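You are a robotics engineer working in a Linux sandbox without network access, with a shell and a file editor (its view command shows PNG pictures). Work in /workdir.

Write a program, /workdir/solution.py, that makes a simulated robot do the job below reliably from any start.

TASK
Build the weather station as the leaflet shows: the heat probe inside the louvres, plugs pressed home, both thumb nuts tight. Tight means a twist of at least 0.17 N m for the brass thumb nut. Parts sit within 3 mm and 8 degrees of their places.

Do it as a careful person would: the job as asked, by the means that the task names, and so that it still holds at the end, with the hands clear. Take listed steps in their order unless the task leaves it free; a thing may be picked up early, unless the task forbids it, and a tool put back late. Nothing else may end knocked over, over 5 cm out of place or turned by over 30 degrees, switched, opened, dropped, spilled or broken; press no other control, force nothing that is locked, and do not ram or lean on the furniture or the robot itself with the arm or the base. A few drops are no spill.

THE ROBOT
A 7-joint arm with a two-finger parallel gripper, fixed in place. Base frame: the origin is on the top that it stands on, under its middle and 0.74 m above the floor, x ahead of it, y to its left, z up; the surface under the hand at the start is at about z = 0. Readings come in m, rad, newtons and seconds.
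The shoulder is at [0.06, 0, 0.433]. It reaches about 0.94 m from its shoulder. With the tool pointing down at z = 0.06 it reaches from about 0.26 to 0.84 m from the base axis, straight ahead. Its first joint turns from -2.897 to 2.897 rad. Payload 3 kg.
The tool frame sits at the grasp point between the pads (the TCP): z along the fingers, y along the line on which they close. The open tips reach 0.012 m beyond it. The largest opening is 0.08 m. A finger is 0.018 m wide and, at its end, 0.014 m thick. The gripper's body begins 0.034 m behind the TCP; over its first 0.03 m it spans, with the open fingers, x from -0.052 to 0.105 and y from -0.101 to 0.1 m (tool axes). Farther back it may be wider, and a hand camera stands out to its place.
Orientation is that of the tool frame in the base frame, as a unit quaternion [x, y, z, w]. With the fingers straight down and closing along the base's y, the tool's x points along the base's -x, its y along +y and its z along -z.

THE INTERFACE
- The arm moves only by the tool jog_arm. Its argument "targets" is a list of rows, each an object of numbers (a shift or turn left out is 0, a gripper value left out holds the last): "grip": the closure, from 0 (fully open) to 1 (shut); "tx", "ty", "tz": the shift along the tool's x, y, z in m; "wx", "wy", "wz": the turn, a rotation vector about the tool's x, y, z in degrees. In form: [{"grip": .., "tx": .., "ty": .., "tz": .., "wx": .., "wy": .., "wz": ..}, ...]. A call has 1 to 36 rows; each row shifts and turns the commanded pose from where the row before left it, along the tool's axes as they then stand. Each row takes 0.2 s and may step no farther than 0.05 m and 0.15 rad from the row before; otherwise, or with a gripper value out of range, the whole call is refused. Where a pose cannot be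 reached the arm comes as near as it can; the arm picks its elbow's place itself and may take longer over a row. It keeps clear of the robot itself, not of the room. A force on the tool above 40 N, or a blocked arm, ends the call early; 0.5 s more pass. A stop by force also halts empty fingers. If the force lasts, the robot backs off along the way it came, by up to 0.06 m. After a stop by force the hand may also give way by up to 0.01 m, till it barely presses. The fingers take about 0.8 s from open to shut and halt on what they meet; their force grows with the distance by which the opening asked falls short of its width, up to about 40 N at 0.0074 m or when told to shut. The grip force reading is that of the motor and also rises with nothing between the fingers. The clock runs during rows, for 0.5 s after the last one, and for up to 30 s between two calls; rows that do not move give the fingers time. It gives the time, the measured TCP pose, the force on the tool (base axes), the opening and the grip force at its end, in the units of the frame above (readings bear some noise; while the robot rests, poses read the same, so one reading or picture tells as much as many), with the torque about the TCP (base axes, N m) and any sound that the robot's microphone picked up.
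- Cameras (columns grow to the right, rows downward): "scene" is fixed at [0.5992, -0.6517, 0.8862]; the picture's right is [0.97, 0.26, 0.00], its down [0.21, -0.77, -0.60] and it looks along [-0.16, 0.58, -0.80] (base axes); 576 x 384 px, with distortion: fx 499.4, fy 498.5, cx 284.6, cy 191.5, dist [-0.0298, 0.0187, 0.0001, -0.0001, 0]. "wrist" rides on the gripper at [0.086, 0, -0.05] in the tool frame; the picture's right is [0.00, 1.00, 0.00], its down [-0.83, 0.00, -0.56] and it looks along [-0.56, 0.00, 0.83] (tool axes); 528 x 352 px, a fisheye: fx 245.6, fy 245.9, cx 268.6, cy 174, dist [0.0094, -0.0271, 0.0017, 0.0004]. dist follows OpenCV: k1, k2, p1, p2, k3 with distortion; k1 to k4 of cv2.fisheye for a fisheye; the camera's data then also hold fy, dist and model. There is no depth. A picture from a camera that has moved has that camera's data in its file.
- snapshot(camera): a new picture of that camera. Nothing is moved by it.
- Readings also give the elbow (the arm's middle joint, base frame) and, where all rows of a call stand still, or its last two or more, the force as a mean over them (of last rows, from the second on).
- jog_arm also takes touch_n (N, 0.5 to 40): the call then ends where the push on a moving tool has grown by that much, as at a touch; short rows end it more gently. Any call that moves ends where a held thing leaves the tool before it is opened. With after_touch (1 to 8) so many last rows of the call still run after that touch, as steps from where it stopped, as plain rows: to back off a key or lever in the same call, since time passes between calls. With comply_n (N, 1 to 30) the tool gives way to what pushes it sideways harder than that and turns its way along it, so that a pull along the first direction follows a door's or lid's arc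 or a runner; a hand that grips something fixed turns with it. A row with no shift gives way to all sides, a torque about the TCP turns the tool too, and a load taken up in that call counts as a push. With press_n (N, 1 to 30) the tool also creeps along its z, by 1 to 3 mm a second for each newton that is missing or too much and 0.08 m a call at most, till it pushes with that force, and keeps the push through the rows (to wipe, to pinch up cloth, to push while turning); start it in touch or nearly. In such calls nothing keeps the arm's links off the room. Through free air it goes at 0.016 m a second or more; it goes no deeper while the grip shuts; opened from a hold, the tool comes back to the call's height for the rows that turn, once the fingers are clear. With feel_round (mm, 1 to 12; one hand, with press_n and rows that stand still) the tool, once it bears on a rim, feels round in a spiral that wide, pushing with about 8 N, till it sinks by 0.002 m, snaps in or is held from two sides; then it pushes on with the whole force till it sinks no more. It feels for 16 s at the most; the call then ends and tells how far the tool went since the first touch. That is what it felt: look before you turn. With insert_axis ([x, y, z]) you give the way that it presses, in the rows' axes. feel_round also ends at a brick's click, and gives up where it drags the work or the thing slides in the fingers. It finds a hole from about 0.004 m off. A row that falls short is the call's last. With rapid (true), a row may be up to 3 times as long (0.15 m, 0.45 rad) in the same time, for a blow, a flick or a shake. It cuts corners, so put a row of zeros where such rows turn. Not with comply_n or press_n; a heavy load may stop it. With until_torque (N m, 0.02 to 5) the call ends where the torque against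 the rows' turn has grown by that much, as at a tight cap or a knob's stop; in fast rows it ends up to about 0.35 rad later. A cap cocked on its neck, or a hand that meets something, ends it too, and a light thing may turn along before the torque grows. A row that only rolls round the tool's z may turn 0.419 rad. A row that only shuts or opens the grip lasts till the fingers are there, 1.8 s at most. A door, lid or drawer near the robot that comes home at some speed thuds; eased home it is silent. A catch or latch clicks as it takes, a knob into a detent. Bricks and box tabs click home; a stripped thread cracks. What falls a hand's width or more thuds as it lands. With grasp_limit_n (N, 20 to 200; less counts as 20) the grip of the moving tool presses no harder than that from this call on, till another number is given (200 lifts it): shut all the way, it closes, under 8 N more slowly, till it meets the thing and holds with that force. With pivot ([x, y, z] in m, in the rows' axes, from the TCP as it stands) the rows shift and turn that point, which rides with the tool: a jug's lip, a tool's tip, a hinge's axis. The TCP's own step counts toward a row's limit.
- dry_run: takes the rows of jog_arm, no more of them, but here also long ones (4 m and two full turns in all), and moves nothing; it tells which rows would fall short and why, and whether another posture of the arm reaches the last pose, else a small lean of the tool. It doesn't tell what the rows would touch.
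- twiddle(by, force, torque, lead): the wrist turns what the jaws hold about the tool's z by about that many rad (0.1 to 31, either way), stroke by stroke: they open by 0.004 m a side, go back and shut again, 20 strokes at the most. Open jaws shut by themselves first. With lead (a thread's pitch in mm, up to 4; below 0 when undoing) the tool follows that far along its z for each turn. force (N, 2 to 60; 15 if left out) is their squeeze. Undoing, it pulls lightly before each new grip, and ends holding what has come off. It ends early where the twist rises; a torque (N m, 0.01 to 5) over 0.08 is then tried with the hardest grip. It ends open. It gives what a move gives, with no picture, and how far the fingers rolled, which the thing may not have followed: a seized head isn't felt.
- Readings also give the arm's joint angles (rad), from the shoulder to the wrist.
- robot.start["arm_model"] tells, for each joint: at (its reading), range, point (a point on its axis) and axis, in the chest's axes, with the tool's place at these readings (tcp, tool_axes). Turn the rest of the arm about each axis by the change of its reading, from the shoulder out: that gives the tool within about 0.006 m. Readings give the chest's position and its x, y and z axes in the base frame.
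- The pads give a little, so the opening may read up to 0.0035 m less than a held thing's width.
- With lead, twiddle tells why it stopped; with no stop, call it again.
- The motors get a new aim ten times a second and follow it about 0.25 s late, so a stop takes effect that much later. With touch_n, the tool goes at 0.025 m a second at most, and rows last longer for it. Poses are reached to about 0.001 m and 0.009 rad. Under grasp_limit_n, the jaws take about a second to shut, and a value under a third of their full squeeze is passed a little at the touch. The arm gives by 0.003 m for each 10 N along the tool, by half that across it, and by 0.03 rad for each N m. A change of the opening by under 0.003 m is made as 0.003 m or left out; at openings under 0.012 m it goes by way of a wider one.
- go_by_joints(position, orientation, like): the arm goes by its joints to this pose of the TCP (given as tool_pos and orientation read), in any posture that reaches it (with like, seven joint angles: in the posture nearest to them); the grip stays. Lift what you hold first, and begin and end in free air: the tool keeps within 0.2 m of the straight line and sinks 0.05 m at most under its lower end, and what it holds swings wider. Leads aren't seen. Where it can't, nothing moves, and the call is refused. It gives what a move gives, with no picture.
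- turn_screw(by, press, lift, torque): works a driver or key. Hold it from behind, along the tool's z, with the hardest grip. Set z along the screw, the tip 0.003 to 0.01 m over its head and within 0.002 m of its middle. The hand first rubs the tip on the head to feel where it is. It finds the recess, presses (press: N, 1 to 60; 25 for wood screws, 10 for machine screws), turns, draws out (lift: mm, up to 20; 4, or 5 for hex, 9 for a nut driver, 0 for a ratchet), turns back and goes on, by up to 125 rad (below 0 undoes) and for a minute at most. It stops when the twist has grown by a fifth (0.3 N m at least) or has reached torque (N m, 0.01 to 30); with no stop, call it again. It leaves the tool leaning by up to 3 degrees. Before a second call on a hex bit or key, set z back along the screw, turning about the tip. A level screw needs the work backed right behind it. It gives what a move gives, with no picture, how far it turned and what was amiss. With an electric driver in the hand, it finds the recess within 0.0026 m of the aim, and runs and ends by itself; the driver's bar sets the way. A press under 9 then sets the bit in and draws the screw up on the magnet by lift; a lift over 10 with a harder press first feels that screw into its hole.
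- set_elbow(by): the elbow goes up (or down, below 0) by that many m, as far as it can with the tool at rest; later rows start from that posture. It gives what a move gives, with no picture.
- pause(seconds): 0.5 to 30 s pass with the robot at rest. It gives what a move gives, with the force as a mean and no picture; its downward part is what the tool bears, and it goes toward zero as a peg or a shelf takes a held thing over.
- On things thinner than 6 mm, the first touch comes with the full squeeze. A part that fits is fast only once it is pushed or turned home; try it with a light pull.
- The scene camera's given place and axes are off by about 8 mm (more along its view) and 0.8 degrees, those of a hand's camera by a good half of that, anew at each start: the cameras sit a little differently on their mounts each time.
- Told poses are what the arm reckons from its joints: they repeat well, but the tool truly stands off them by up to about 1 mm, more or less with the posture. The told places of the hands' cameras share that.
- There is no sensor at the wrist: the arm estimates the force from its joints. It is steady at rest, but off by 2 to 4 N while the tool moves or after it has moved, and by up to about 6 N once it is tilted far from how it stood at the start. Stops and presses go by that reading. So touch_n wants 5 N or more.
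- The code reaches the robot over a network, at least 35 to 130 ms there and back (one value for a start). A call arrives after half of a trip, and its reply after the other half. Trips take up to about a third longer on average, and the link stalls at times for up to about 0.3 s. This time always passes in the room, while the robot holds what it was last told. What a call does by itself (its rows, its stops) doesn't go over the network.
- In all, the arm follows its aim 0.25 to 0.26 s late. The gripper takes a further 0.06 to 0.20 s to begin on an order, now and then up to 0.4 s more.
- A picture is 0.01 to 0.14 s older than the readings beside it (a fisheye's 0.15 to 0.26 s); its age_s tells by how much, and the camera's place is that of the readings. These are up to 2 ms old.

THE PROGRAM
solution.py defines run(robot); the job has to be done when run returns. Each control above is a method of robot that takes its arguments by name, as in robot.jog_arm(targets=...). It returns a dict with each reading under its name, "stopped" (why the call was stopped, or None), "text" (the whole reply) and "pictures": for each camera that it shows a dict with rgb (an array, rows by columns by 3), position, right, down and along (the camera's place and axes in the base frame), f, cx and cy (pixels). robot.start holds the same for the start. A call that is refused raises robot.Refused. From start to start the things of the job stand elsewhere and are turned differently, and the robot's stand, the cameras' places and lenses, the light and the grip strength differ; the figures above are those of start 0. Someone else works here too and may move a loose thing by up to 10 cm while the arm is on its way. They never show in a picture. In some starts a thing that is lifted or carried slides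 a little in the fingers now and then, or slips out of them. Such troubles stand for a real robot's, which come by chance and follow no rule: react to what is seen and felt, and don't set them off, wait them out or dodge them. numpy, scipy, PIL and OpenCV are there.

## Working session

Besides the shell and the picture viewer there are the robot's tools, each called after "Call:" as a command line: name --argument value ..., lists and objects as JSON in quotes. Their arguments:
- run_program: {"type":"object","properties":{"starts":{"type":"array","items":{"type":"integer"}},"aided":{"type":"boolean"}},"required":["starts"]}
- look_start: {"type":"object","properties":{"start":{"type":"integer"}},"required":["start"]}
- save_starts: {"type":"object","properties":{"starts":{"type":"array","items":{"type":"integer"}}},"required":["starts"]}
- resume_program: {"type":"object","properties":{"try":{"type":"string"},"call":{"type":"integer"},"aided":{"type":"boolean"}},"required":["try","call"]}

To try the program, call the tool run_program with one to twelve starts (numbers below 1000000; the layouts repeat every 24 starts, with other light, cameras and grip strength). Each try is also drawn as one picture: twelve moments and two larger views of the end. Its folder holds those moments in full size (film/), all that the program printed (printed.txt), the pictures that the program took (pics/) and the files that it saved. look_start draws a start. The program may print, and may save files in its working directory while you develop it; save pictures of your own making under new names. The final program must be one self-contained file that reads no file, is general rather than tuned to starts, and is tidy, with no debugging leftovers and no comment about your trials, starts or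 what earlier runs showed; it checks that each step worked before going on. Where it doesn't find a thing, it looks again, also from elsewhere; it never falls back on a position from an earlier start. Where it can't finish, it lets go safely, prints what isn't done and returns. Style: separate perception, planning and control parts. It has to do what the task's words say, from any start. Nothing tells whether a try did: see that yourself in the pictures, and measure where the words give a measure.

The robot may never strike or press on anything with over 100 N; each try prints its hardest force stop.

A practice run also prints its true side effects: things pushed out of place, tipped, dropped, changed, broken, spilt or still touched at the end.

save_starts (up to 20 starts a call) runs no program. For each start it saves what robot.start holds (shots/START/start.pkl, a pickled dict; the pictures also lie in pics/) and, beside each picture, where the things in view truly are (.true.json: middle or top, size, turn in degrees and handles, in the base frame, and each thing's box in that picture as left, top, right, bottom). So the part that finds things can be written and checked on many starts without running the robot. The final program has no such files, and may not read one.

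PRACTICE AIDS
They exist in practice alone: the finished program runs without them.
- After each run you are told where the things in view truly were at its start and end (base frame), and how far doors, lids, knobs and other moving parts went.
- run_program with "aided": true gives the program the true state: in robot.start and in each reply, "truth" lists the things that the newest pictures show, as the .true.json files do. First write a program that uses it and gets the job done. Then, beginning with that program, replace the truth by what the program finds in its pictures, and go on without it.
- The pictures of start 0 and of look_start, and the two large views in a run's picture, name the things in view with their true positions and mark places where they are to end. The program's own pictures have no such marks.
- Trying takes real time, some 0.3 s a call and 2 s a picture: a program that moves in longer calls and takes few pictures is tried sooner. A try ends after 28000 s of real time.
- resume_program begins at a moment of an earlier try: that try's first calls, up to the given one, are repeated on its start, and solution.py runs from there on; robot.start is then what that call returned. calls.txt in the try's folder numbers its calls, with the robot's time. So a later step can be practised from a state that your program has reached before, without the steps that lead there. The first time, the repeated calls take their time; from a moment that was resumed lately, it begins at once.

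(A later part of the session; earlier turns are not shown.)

```bash
cd /workdir && sed -n 331,600p src/s3_vision.py
```

```text
def doubt(shifts, turns):
    """Standard errors of a pose, as a matrix whose columns are independent ways to be wrong."""
    return np.diag(np.r_[np.broadcast_to(shifts, 3) * MM, np.broadcast_to(turns, 3) * DEG])


def climb(thing, pictures, spread, others=(), rounds=4, tries=200):
    """Shakes a rough pose within the spread and keeps what looks most like the pictures."""
    chance, centre = np.random.default_rng(0), thing.shape.centre
    for number in range(rounds):
        steps = chance.normal(size=(tries, spread.shape[1])) @ spread.T * 0.65 ** number
        steps[0] = 0
        poses = np.tile(np.eye(4), (tries, 1, 1))
        poses[:, :3, :3] = Rotation.from_rotvec(steps[:, 3:]).as_matrix()
        poses[:, :3, 3] = centre + steps[:, :3] - poses[:, :3, :3] @ centre
        poses = thing.pose @ poses
        scores = np.zeros(tries)
        for sight in sights_of(thing, pictures, others):
            scores += sight.length * (sight.edge_likeness(poses, soft=True) + 0.3 * sight.paint_likeness(poses))
        thing = thing.at(poses[scores.argmax()])
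    return thing


def fit(thing, pictures, spread, others=(), reaches=(5, 4, 3, 2, 2), expected=None):
    """Lays the thing's edges on those in the pictures, given that it is within the spread of its expected pose."""
    expected, centre = thing.pose if expected is None else expected, thing.shape.centre
    stiffness = np.linalg.inv(spread @ spread.T)
    for reach in reaches:
        matrix, pull = stiffness.copy(), -stiffness @ step_between(expected, thing.pose, centre)
        for sight in sights_of(thing, pictures, others):
            more_matrix, more_pull = sight.equations(reach)
            matrix, pull = matrix + more_matrix, pull + more_pull
        thing = thing.at(nudged(thing.pose, np.linalg.solve(matrix, pull), centre))
    return thing


def find_base(mat, pictures):
    """The base, or None.  The mat's ends are often unclear, so it is looked for all along the mat."""
    bases = [climb(Thing(BASE, mat.pose @ shift(X * along) @ BASE_ON_MAT), pictures, doubt((16, 14, 3), (0.01, 0.01, 2)),
                   rounds=3, tries=1500) for along in np.arange(-0.16, 0.17, 0.04)]
    base = max(bases, key=lambda base: likeness(base, pictures)[0])
    base = fit(climb(base, pictures, doubt(3, 0.6)), pictures, doubt(6, 1))
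    return base if likeness(base, pictures)[0] > 0.35 else None


def calibrate(camera, base, pictures):
    """Corrects the camera's mount so that all pictures agree about the open fingers and the base; gives the base.

    The base is first fitted to each picture alone.  Then the mount, the base's pose and a small
    error of the arm for each picture are chosen to explain those fits.
    """
    def record(thing, picture):
        root = np.linalg.cholesky(Sight(thing, picture).equations(2)[0] + np.eye(6)).T
        return picture.tool, inverse(picture.pose) @ thing.pose, root

    def residuals(values):
        mount_step, base_step, *tool_steps = values.reshape(-1, 6)
        mount, pose = nudged(camera.told_mount, mount_step, 0 * X), nudged(base.pose, base_step, centre)
        misses = [root @ step_between(nudged(tool, step, 0 * X) @ mount @ seen, pose, centre)
                  for (tool, seen, root), step in zip(records, tool_steps)]
        return np.concatenate(misses + [pads_root @ step_between(mount @ pads_seen, np.eye(4), OPEN_PADS.shape.centre),
                                        values / sigmas])

    from_hand, pads = [picture.in_hand() for picture in pictures], Thing(OPEN_PADS, np.eye(4))
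    pads = fit(climb(pads, from_hand, doubt(5, 0.3), rounds=6, tries=400), from_hand, doubt(5, 0.6))
    _, pads_seen, pads_root = record(pads, from_hand[0])
    camera.mount, records, centre = shift(pads.shape.centre - pads.centre) @ camera.mount, [], base.shape.centre
    for picture in pictures:
        if in_view(base, picture) > 0.8:
            alone = fit(climb(base, [picture], doubt(4, 0.7), rounds=5), [picture], doubt(8, 2))
            if likeness(alone, [picture])[0] > 0.35:
                records.append(record(alone, picture))
    sigmas = np.concatenate([doubt(5, 0.6).diagonal(), doubt((20, 20, 1), (0.15, 0.15, 5)).diagonal()]
                            + [doubt(0.35, 0.04).diagonal()] * len(records))
    steps = least_squares(residuals, 0 * sigmas, x_scale=sigmas, loss="soft_l1", f_scale=2).x
    camera.mount = nudged(camera.told_mount, steps[:6], 0 * X)
    return base.at(nudged(base.pose, steps[6:12], centre)) if len(records) > 3 else None


def in_view(thing, picture):
    """The share of the thing that lies in the picture's usable part."""
    return sample(picture.usable, picture.pixels(apply(thing.pose, thing.shape.cloud[::7]))).mean()


class Ballot:
    """Pools what pictures say about each small cell of the space over a piece of the table.

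    A cell keeps its paint or its edge only if the pictures agree about it, which they do on real
    surfaces.  Stencils of a part that are slid through the cells then tell where it may lie.
    """
    CELL = np.array([3, 3, 7]) * MM
    CHANNELS = [paint for paint in PAINTS if paint not in ("mat", "table")] + ["edge along", "edge aslant"]

    def __init__(self, pictures, frame, half_size, lifts=1):
        self.pictures, self.lifts = pictures, lifts
        self.frame = frame @ shift(-half_size[0], -half_size[1], MAT_TOP)
        self.counts = np.r_[np.int32(2 * np.asarray(half_size) / self.CELL[:2]), 9 + lifts]
        indices = np.indices(self.counts).reshape(3, self.counts[0], -1).transpose(1, 2, 0)
        self.cells = np.float32(apply(self.frame, indices * self.CELL))
        on_mat = apply(np.float32(inverse(pictures[0].mat.pose)), self.cells)
        self.cells[..., 2] += on_mat[..., 2] - heights_over_ground(on_mat, 0) - MAT_TOP
        self.votes = np.zeros((len(self.CHANNELS),) + self.cells.shape[:2], np.float32)
        self.votes[:-2], total = -0.1, 0.1
        for picture in pictures:
            pixels = picture.pixels(self.cells)
            weight = np.minimum(0.25 / norm(self.cells - np.float32(picture.pose[:3, 3])), 1.3) ** 3
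            for votes, paint in zip(self.votes, self.CHANNELS[:-2]):
                votes += weight * sample(picture.paint_map(paint), pixels)
            edges = sample(picture.soft_edge_map, pixels)
            x, y = (way.reshape(pixels.shape) for way in np.gradient(pixels.reshape(*self.counts, 2), axis=(0, 1)))
            for votes, (way, cross) in zip(self.votes[-2:], ((x, y), (x + y, x - y))):
                votes += weight * np.einsum("ijk,ijk->ij", edges, doubled(way) - doubled(cross)) / 2
            total = total + weight * sample(picture.usable, pixels)
        self.votes /= total

    def strike_out(self, thing):
        """Takes back the votes that a known thing accounts for."""
        rows, columns = np.nonzero(norm(self.cells - np.float32(thing.centre)) < thing.shape.radius + 4 * MM)
        inside = thing.shape.distance(apply(inverse(thing.pose), self.cells[rows, columns])) < 4 * MM
        self.votes[:-2, rows[inside], columns[inside]] = -0.3
        self.votes[-2:, rows[inside], columns[inside]] = 0

    @classmethod
    @lru_cache(maxsize=100)
    def stencils(cls, kind, group, number):
        """For each heading of a part that rests in this way: its pose, and cells, channels and weights to look at."""
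        shape, lying = kind.shape, kind.rests[group][number]
        foot = apply(lying, shape.corners)[:, 2].min() + 2 * MM
        lying = shift(-apply(lying, shape.centre) * [1, 1, 0] - Z * foot) @ lying
        eye = apply(inverse(lying), [0.01, 0.02, 50])
        skin, paints, facing = shape.patches_seen(eye, 160, least=-0.1)
        marks, spans, _ = shape.marks_seen(eye)
        lengths = np.cumsum(norm(spans @ lying[:2, :3].T))
        chosen = np.searchsorted(lengths, np.linspace(0, lengths[-1], 70, endpoint=False))
        names, which, counts = np.unique(paints, return_inverse=True, return_counts=True)
        channels = np.r_[np.array([cls.CHANNELS.index(name) for name in names])[which],
                         len(cls.CHANNELS) - np.repeat([2, 1], len(chosen))]
        colourful = norm(tones_of([PAINTS[name][:3] for name in names])[:, 1:]) > 0.2
        shares = ((1 + 2 * colourful) / np.sqrt(counts))[which] * (0.4 + facing)
        sweep = 2 * np.pi / (kind.symmetry if abs(lying[2, 2]) > 0.999 else 1)
        stencils = []
        for heading in np.linspace(0, sweep, int(sweep * shape.radius / (4 * MM)) + 1, endpoint=False):
            pose = turn(Z * heading) @ lying
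            cells = np.int32(np.round(apply(pose, np.vstack([skin, marks[chosen], marks[chosen]])) / cls.CELL))
            ways = doubled(spans[chosen] @ pose[:2, :3].T).T.ravel()
            weights = np.float32(np.r_[0.6 * shares / shares.sum(), 2 * ways / len(chosen)])
            stencils.append((pose, cells, channels, weights))
        return stencils

    def offsets(self, cells, channels):
        across, along, layers = self.counts
        return ((channels * across + cells[:, 0]) * along + cells[:, 1]) * layers + np.clip(cells[:, 2], 0, 9)

    def tally(self, spots, offsets, weights):
        return self.votes.take(np.int32(spots)[:, None] + np.int32(offsets), mode="clip") @ weights

    def guesses(self, kind, group, count):
        """The likeliest poses of a part of this kind that rests in one of these ways, unlike each other."""
        rim = int(0.8 * kind.shape.radius / self.CELL[0])
        spots = np.arange(self.counts.prod()).reshape(self.counts)[rim:-rim, rim:-rim, :self.lifts].ravel()
        rests = [self.stencils(kind, group, number) for number in range(len(kind.rests[group]))]

        def best_of(spots, scores, quota):
            """The order of the scores, with no more than the quota from any one patch of the table."""
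            row, column, _ = np.unravel_index(spots, self.counts)
            patches = row // 16 * 1000 + column // 16
            order = np.lexsort((-scores, patches))
            order = order[np.arange(len(order)) - np.searchsorted(patches[order], patches[order]) < quota]
            return order[np.argsort(-scores[order])]

        def likeliest(spots, stencils, keep):
            _, cells, channels, weights = map(np.concatenate, zip(*stencils))
            few = np.random.default_rng(0).permutation(len(cells))[:300]
            scores = self.tally(spots, self.offsets(cells[few], channels[few]), weights[few])
            return spots[best_of(spots, scores, keep // 20)[:keep]]

        if not rests:
            return []
        spots, entries, guesses = likeliest(spots, sum(rests, []), 4000), [], []
        for stencils in rests:
            likely = likeliest(spots, stencils, 1200)
            for pose, cells, channels, weights in stencils:
                scores = self.tally(likely, self.offsets(cells, channels), weights)
                entries += [(scores[k], likely[k], pose) for k in best_of(likely, scores, 2)[:8]]
        scores, spots, poses = map(np.array, zip(*entries))
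        for k in best_of(spots, scores, 12)[:150]:
            pose = placed(self.frame, self.cells.reshape(-1, 3)[spots[k]]) @ poses[k]
            rivals = [guess for guess in guesses if norm(guess.centre - apply(pose, kind.shape.centre)) < 50 * MM]
            if len(rivals) < 3 and all(rival.off(pose) > 9 * MM + 0.1 * kind.shape.radius for rival in rivals):
                guesses.append(Thing(kind, pose))
                if len(guesses) == count:
                    break
        return guesses


def heights_over_ground(points, overhang):
    """For points in the mat's frame, with the mat taken to be so much larger."""
    x, y = np.abs(points[..., 0]), np.abs(points[..., 1])
    return points[..., 2] - MAT_TOP * (np.maximum(x - MAT_SIZE[0] / 2, y - MAT_SIZE[1] / 2) < overhang)


def height_over_ground(thing, mat):
    return heights_over_ground(apply(inverse(mat.pose) @ thing.pose, thing.shape.corners), -2 * MM).min()


def overlap(thing, others):
    """The share of a thing's skin that would lie in or on other things."""
    points = apply(thing.pose, thing.shape.cloud)
    return sum(np.mean(other.shape.distance(apply(inverse(other.pose), points)) < 0.5 * MM) for other in others
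               if norm(other.centre - thing.centre) < other.shape.radius + thing.shape.radius)


def nearest_pictures(thing, pictures, count=4):
    showing = [picture for picture in pictures if in_view(thing, picture) > 0.6]
    return sorted(showing, key=lambda picture: norm(picture.pose[:3, 3] - thing.centre))[:count]


def merit(thing, pictures, others):
    """How believable a find is: it has to show, look right, and not sink into the ground or into other things."""
    edges, paints = likeness(thing, pictures, others)
    edges = min(edges, likeness(thing, pictures)[0] + 0.06)
    sunk = max(-height_over_ground(thing, pictures[0].mat) / MM - 3, 0)
    return edges * (1 + 0.5 * paints) + 0.1 * paints - 2 * max(overlap(thing, others) - 0.2, 0) - 0.05 * sunk


def slack(thing, settled=False):
    """How far off a guess tends to be.  If the thing has settled on level ground, its tilt is known."""
    swing = min(5 * MM / thing.shape.radius / DEG, 12)
    spread = doubt((2, 2, 1), (0.2, 0.2, swing)) if settled else doubt(2, swing)
    return np.kron(np.eye(2), thing.pose[:3, :3].T) @ spread


def sharpen(thing, pictures, others, settled=False):
    """The pose that a rough guess comes to when it is fitted to the pictures."""
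    spread = slack(thing, settled)
    return fit(climb(thing, pictures, spread, others), pictures, 2 * spread, others, (4, 3, 2, 2), thing.pose)


def find(kind, ballot, others, groups=("upright", "stable", "leaning")):
    """The best match in the ballot for a part of this kind, and its merit; plainer ways to lie are preferred."""
    rough, finds, mat = [], [(0, None)], ballot.pictures[0].mat
    for holder in HOLDERS_FOR.get(kind, ()):
        guess = Thing(kind, mat.pose @ holder)
        pictures = nearest_pictures(guess, ballot.pictures)
        if pictures:
            thing = fit(guess, pictures, doubt((1, 1, 0.3), (0.1, 0.1, 1)), others, (3, 2, 2))
            if merit(thing, pictures, others) > SURE:
                return merit(thing, pictures, others), thing
    for group in groups:
        settled = group in ("upright", "stable")
        for guess in ballot.guesses(kind, group, 6):
            height = height_over_ground(guess, mat)
            guess.pose[2, 3] -= height * (height < 6 * MM)
            pictures = nearest_pictures(guess, ballot.pictures)
            if pictures and overlap(guess, others) < 0.4:
                guess = climb(guess, pictures, slack(guess, settled), others, rounds=2, tries=100)
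                rough.append((merit(guess, pictures, others) + 0.1 * (not settled), guess, pictures, settled))
    for _, thing, pictures, settled in sorted(rough, key=lambda entry: -entry[0])[:4]:
        for level in (True, False)[not settled:]:
            thing = sharpen(thing, pictures, others, level)
            oddness = 0.07 * (not level) + 0.03 * (tilt_of(thing.pose) > 45 * DEG)
            finds.append((merit(thing, pictures, others) - oddness, thing))
    return max(finds, key=lambda entry: entry[0])
```

```bash
cd /workdir && cat src/s4_plan.py src/s5_control.py
```

```text
# ======================================================================================
# Planning
# ======================================================================================

DOWN = np.diag([-1.0, 1, -1, 1])
PAD_MIDDLE = 2.5 * MM
FAR = 20 * MM
RELEASE = 7 * MM
SLIDE_COST = 1 / (40 * MM)


class Setback(Exception):
    """A step has not worked; the job may try it again."""


def lean_of(tool):
    return np.pi - tilt_of(tool)


def split_turn(tool):
    """The tool's heading if it pointed straight down, and the least turn that leans it from there."""
    lean = turn_onto(-Z, tool[:3, 2])
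    return heading_of(inverse(lean) @ tool @ DOWN), rotvec_of(lean)


def even_steps(poses, length, angle):
    """The way through the poses, without the first one, in steps no longer than these."""
    steps = []
    for a, b in zip(poses, poses[1:]):
        count = int(max(norm(b[:3, 3] - a[:3, 3]) / length, angle_between(a, b) / angle)) + 1
        steps += [blend(a, b, (k + 1) / count) for k in range(count)]
    return steps


class Kinematics:
    """The arm's chain of joints, used to foresee whether and how comfortably poses are reached."""

    def __init__(self, start):
        model, chest = start["arm_model"], np.array(start["chest position"])
        self.zero, self.limits = np.array(model["at"]), np.array(model["range"]).T
        self.points, self.axes = np.array(model["point"]) + chest, unit(model["axis"])
        self.tool = shift(model["tcp"] + chest)
        self.tool[:3, :3] = Rotation.from_matrix(np.transpose(model["tool_axes"])).as_matrix()
        self.shoulder = self.points[0]
        self.twists = np.zeros((7, 4, 4))
        self.twists[:, :3, :3] = np.cross(np.eye(3), self.axes[:, None])
        self.twists[:, :3, 3] = np.cross(self.points, self.axes)

    def forward(self, joints):
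        """For rows of joint angles: the tool's pose, and a point on each joint's axis and its direction."""
        angles = (joints - self.zero)[..., None, None]
        links = np.eye(4) + np.sin(angles) * self.twists + (1 - np.cos(angles)) * (self.twists @ self.twists)
        for joint in range(1, 7):
            links[:, joint] = links[:, joint - 1] @ links[:, joint]
        turned_points, axes = (np.einsum("njab,jb->nja", links[..., :3, :3], rows) for rows in (self.points, self.axes))
        return links[:, 6] @ self.tool, turned_points + links[..., :3, 3], axes

    def solve(self, tools, joints, rounds):
        """Moves rows of joint angles the shortest way to the poses; gives them and how far they fall short."""
        for _ in range(rounds):
            poses, points, axes = self.forward(joints)
            turns = Rotation.from_matrix(tools[:, :3, :3] @ poses[:, :3, :3].transpose(0, 2, 1)).as_rotvec()
            errors = np.hstack([tools[:, :3, 3] - poses[:, :3, 3], 0.3 * turns])
            if norm(errors).max() < 0.3 * MM:
                break
            rates = np.concatenate([np.cross(axes, poses[:, None, :3, 3] - points), 0.3 * axes], 2)
            steps = (rates @ np.linalg.solve(rates.transpose(0, 2, 1) @ rates + 5e-4 * np.eye(6), errors[..., None]))[..., 0]
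            steps *= 0.3 / np.maximum(np.abs(steps).max(1, keepdims=True), 0.3)
            joints = np.clip(joints + steps, self.limits[0] + 0.06, self.limits[1] - 0.06)
        return joints, norm(errors)

    def bearing(self, point):
        return np.arctan2(point[1] - self.shoulder[1], point[0] - self.shoulder[0])

    def distance(self, point):
        return norm(point[:2] - self.shoulder[:2])

    def strains(self, tools, room):
        """For each pose how awkward it is to reach; infinite if it is out of reach."""
        tools, middle = np.array(tools), self.limits[:, 6].mean()
        seeds = [[self.bearing(tool[:3, 3]), 0.4, 0, 2.2, 0, 0.6,
                  middle + wrap(self.bearing(tool[:3, 3]) - split_turn(tool)[0] - middle)] for tool in tools]
        joints, short = self.solve(tools, np.array(seeds), 50)
        margins = np.minimum(joints - self.limits[0], self.limits[1] - joints)
        stretch = np.exp((0.55 - joints[:, 3]) / 0.15)
        strain = 2 * (np.exp(-margins / 0.14).sum(1) + stretch) + 0.1 * (joints[:, 2] ** 2 + joints[:, 4] ** 2)
        return np.where((short < MM) & self.forearm_clear(joints, room), strain + 0.02 * joints[:, 6] ** 2, np.inf)

    def forearm_clear(self, joints, room):
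        points = self.forward(joints)[1]
        beads = points[:, 5, None] + np.linspace(0, 1, 7)[:, None] * (points[:, 3] - points[:, 5])[:, None]
        return np.minimum(room.tree.query(beads, distance_upper_bound=0.1)[0], beads[..., 2]).min(1) > 0.085

    def follows(self, tools, joints, room):
        """Whether the arm can pass through these poses from this posture."""
        postures = [joints[None]]
        for tool in tools:
            joints, short = self.solve(tool[None], postures[-1], 25)
            if short[0] > MM:
                return False
            postures.append(joints)
        return self.forearm_clear(np.vstack(postures)[len(postures) // 4:], room).all()


class Room:
    """The things that the hand and its load have to keep clear of."""

    def __init__(self, mat, things):
        self.mat = mat
        self.points = np.vstack([apply(thing.pose, thing.shape.cloud) for thing in things])
        self.tree = cKDTree(self.points)
        self.columns = np.float32(self.points.T.copy())

    def gaps(self, shape, pose):
        """How far each solid of a shape in this pose is from the things and the ground, up to FAR."""
        def within(columns, corners):
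            low, high = np.float32(corners.min(0) - FAR), np.float32(corners.max(0) + FAR)
            for axis in (2, 1, 0):
                columns = columns.compress((columns[axis] > low[axis]) & (columns[axis] < high[axis]), 1)
            return columns

        back, on_mat = np.float32(inverse(pose)), inverse(self.mat.pose) @ pose
        near = within(back[:3, :3] @ self.columns + back[:3, 3:], shape.corners)
        most = min(WALL_Y - apply(on_mat, shape.corners)[:, 1].max(), FAR)
        return np.array([min(solid.distance(within(near, solid.corners).T).min(initial=most) if near.size else most,
                             heights_over_ground(apply(on_mat, solid.corners), 3 * MM).min())
                         for solid in shape.solids])

    def clearance(self, tool, gap, held=None):
        least = self.gaps(hand_shape(round(gap / MM)), tool).min()
        return min(least, self.gaps(held.shape, tool @ held.pose).min()) if held else least

    def crowding(self, tool, gap, way):
        """What it costs to bring the hand to this pose from that way; infinite if it would touch."""
        hand, gaps = hand_shape(round(gap / MM)), FAR
        for back in (0, 10, 25, 50):
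            gaps = np.minimum(gaps, self.gaps(hand, shift(way * back * MM) @ tool))
            if gaps.min() < 0.8 * MM:
                return np.inf
        return 1.5 * np.exp(-gaps[:6].min() / (2 * MM)) + 3 * np.exp(-gaps[6:].min() / (4 * MM))

    def shortfall(self, tool, gap, height):
        """How far over this pose the hand has to halt when it comes down from that height."""
        while height > 0:
            free = self.clearance(shift(Z * height) @ tool, gap) - 3.5 * MM
            if free < 0.7 * MM:
                break
            height -= free
        return max(height, 0)


@dataclass(frozen=True, eq=False)
class Grasp:
    """The tool's pose in a part's frame, and the part's width between the pads."""
    tool: np.ndarray
    width: float
    cost: float


@dataclass(frozen=True, eq=False)
class Transfer:
    """How a part is taken and where it is set down."""
    grasp: Grasp
    opening: float
    goal: np.ndarray
    cost: float


@lru_cache(maxsize=None)
def grasps_of(kind):
    grasps = []
    for pinch in kind.pinches:
        hands = [hand_shape(pinch.width + spare) for spare in (1.4, 12)]
        for heading, flip, pitch in itertools.product(pinch.headings, (-90, 90), range(-180, 180, 10)):
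            tool = (shift(np.array(pinch.point) * MM) @ turn(Z * (heading + flip) * DEG) @ turn(Y * pitch * DEG)
                    @ DOWN @ shift(-Z * PAD_MIDDLE))
            cloud = apply(inverse(tool), kind.shape.cloud)
            gaps = np.min([[solid.distance(cloud).min() for solid in hand.solids[:10]] for hand in hands], 0)
            if gaps[:2].min() > 0.3 * MM and gaps[2:].min() > 2 * MM:
                grasps.append(Grasp(tool, pinch.width * MM, pinch.cost + np.exp(-gaps[2:].min() / (3 * MM))))
    return grasps


def lean_cost(tool):
    """A leaning tool is worse than an upright one, above all with the camera on its low side."""
    return 0.3 * (lean_of(tool) / (30 * DEG)) ** 2 + 2.5 * min(tool[2, 0], 0) ** 2


def plan_transfers(thing, goals, room, kinematics, slide=0):
    """Ways to take the thing and to set it down in one of the goal poses, best first.

    A thing that is guided to its goal may be let go early, to slide so far at the most.
    """
    def key(tool, width):
        return np.int32(np.round(np.r_[tool.ravel(), width] * 2000 + 0.123)).tobytes()

    def taking(tool, width):
        return min((room.crowding(tool, width + spare, -tool[:3, 2]) + extra, width + spare)
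                   for spare, extra in ((12 * MM, 0), (6 * MM, 0.4)))

    def setting(tool, width):
        if not slide:
            return room.crowding(tool, width + RELEASE, Z), 0
        height = room.shortfall(tool, width + RELEASE, slide + 50 * MM)
        return height * SLIDE_COST if height < slide else np.inf, height

    def rated(pairs, rate):
        unique = {key(*pair): pair for pair in pairs if lean_of(pair[0]) < 92 * DEG}
        ratings = {name: rate(*pair) for name, pair in unique.items()}
        names = [name for name in unique if ratings[name][0] < np.inf]
        strains = kinematics.strains([unique[name][0] for name in names], room) if names else []
        return {name: (ratings[name][0] + strain + lean_cost(unique[name][0]), ratings[name][1])
                for name, strain in zip(names, strains) if strain < np.inf}

    takes = rated([(thing.pose @ grasp.tool, grasp.width) for grasp in grasps_of(thing.kind)], taking)
    grasps = [grasp for grasp in grasps_of(thing.kind) if key(thing.pose @ grasp.tool, grasp.width) in takes]
    sets = rated([(goal @ grasp.tool, grasp.width) for grasp in grasps for goal in goals], setting)
    transfers = []
    for grasp in grasps:
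        take_cost, opening = takes[key(thing.pose @ grasp.tool, grasp.width)]
        for goal in goals:
            set_cost, _ = sets.get(key(goal @ grasp.tool, grasp.width), (np.inf, 0))
            if set_cost < np.inf:
                transfers.append(Transfer(grasp, opening, goal, grasp.cost + take_cost + set_cost))
    return sorted(transfers, key=lambda transfer: transfer.cost)


def plan_route(start, end, joints, gaps, held, room, kinematics):
    """Poses that lead from start to end with hand and load in the clear, or None.

    From the first of these poses on, the fingers may go from the first gap to the second.
    """
    def clear(poses, margin, gap=max(gaps)):
        return all(room.clearance(pose, gap, held) > margin for pose in even_steps(poses, 15 * MM, 0.15))

    def reachable(poses):
        return kinematics.follows(even_steps(poses, 50 * MM, 0.25), joints, room)

    def raised(tool, height):
        distance = kinematics.distance(tool[:3, 3])
        rise = max(height - tool[2, 3], 0)
        outward = np.clip(np.clip(distance, 0.3, 0.72) - distance, -rise, rise)
        return shift(turn(Z * kinematics.bearing(tool[:3, 3]))[:3, :3] @ [outward, 0, rise]) @ tool

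    def swing(a, b, extra_turns):
        ends = [np.r_[kinematics.bearing(tool[:3, 3]), kinematics.distance(tool[:3, 3]), tool[2, 3],
                      np.hstack(split_turn(tool))] for tool in (a, b)]
        ends[1][3] = ends[0][3] + wrap(ends[1][3] - ends[0][3]) + extra_turns * 2 * np.pi
        return [shift(kinematics.shoulder * [1, 1, 0] + [distance * np.cos(bearing), distance * np.sin(bearing), z])
                @ turn(lean) @ turn(Z * heading) @ DOWN for bearing, distance, z, heading, *lean
                in np.linspace(*ends, 2 + int(np.abs(ends[1] - ends[0])[[0, 3]] @ [2, 1]))]

    margins = [min(room.clearance(pose, gap, held) - MM, 12 * MM) for pose, gap in zip((start, end), gaps)]
    if margins[1] < 0:
        return None
    if norm(end[:3, 3] - start[:3, 3]) < 0.12 and angle_between(start, end) < 0.7:
        if clear([start, end], max(min(margins), 0)) and reachable([start, end]):
            return [start, end]
    for height in np.arange(0.09, 0.42, 0.025):
        up, over = raised(start, height), raised(end, height)
        if clear([start, up], min(margins[0], 3 * MM), gaps[0]) and clear([over, end], min(margins[1], 3 * MM), gaps[1]):
            for extra_turns in (0, -1, 1):
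                way = swing(up, over, extra_turns)
                if clear(way, 15 * MM) and reachable([start] + way + [end]):
                    return way + [end]
    return None


def viewpoint(camera, target, heading, dip, distance):
    """The tool pose from which the camera looks at the target along this heading, so steeply down."""
    along = np.array([np.cos(heading) * np.cos(dip), np.sin(heading) * np.cos(dip), -np.sin(dip)])
    right = np.array([-np.sin(heading), np.cos(heading), 0])
    eye = shift(target - along * distance)
    eye[:3, :3] = np.c_[right, np.cross(along, right), along]
    return eye @ inverse(camera.mount)


def plan_views(camera, target, swing, dip, distance, room, kinematics):
    """Free and reachable tool poses near the wanted view, best first.  The swing counts from the arm's bearing."""
    changes = np.array(list(itertools.product((0, -25, 25), (0, -12, 12, -24, 24, 36), (0, 0.04, 0.09, 0.16))))
    tools = [viewpoint(camera, target, kinematics.bearing(target) + (swing + more_swing) * DEG,
                       (dip + more_dip) * DEG, distance + more) for more_swing, more_dip, more in changes]
    costs = kinematics.strains(tools, room) + np.abs(changes) @ [0.012, 0.015, 8]
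    return (tools[k] for k in np.argsort(costs) if costs[k] < np.inf and room.clearance(tools[k], 0.08) > 18 * MM)


# ======================================================================================
# Control
# ======================================================================================

WIDEST = 80 * MM
TOUCH = 8.0


def row_of(step):
    values = np.r_[step[:3, 3], rotvec_of(step) / DEG].round(6)
    return {name: float(value) for name, value in zip(("tx", "ty", "tz", "wx", "wy", "wz"), values) if value}


def closure_of(gap):
    return float(np.clip(1 - gap / WIDEST, 0, 1))


class Arm:
    """Moves the robot.  It keeps the latest readings, the pose last asked for and, in the tool's frame, what is held."""

    def __init__(self, robot):
        self.robot, self.reading, self.held = robot, robot.start, None
        self.aim = self.tool
        self.kinematics = Kinematics(robot.start)
        self.camera = Camera(robot.start["pictures"]["wrist"], self.tool)

    @property
    def tool(self):
        return placed(turn(Rotation.from_quat(self.reading["orientation"]).as_rotvec()), self.reading["tool_pos"])

    @property
    def joints(self):
        return np.array(self.reading["joint angles"])

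    @property
    def gap(self):
        return self.reading["finger_gap"]

    @property
    def force(self):
        return np.array(self.reading.get("mean force", self.reading["ft_force"]))

    def heard(self, sound):
        return any(line.startswith("heard") and sound in line for line in self.reading["text"].splitlines())

    def jog(self, steps, still=0, opening=None, opening_row=0, **options):
        """Takes the aim through these poses, one to a row, and tells whether all rows ran."""
        rows = [row_of(inverse(a) @ b) for a, b in zip([self.aim] + steps, steps)] + [{} for _ in range(still)]
        if opening is not None:
            rows[opening_row]["grip"] = closure_of(opening)
        for first in range(0, len(rows), 36):
            self.reading = self.robot.jog_arm(targets=rows[first:first + 36], **options)
            if self.reading["stopped"]:
                self.aim = self.tool
                return False
        self.aim = steps[-1] if steps else self.aim
        return True

    def travel(self, poses, pace=1.0, opening=None):
        """Goes through free air and makes up for what the arm falls short.  The gap changes after the first pose."""
        for _ in range(3):
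            self.aim = self.tool
            first, rest = (even_steps(leg, pace * 45 * MM, pace * 0.14) for leg in ([self.aim, poses[0]], poses))
            if not self.jog(first + rest, 2, opening, len(first) + 1):
                raise Setback("the move was stopped: " + self.reading["stopped"])
            poses, pace, miss = poses[-1:], 0.3, norm(self.tool[:3, 3] - poses[-1][:3, 3])
            if miss > 25 * MM:
                raise Setback("the arm fell short")
            if miss < 2 * MM and (opening is None or abs(self.gap - opening) < 3 * MM):
                break

    def settle(self, pose):
        """Brings the tool exactly to a pose that it has almost reached."""
        for _ in range(3):
            if norm(self.tool[:3, 3] - pose[:3, 3]) < 0.2 * MM and angle_between(self.tool, pose) < 0.2 * DEG:
                break
            self.aim = self.tool
            self.jog(even_steps([self.aim, pose], 5 * MM, 0.05), 1)

    def creep(self, pose, touch=TOUCH):
        """Goes slowly toward the pose, and tells whether it got there without touching anything."""
        return self.jog(even_steps([self.aim, pose], 5 * MM, 0.05), 2, touch_n=touch)

    def set_gap(self, gap):
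        self.jog([], 1, gap)

    def snapshot(self):
        return self.robot.snapshot(camera="wrist")["pictures"]["wrist"]
```

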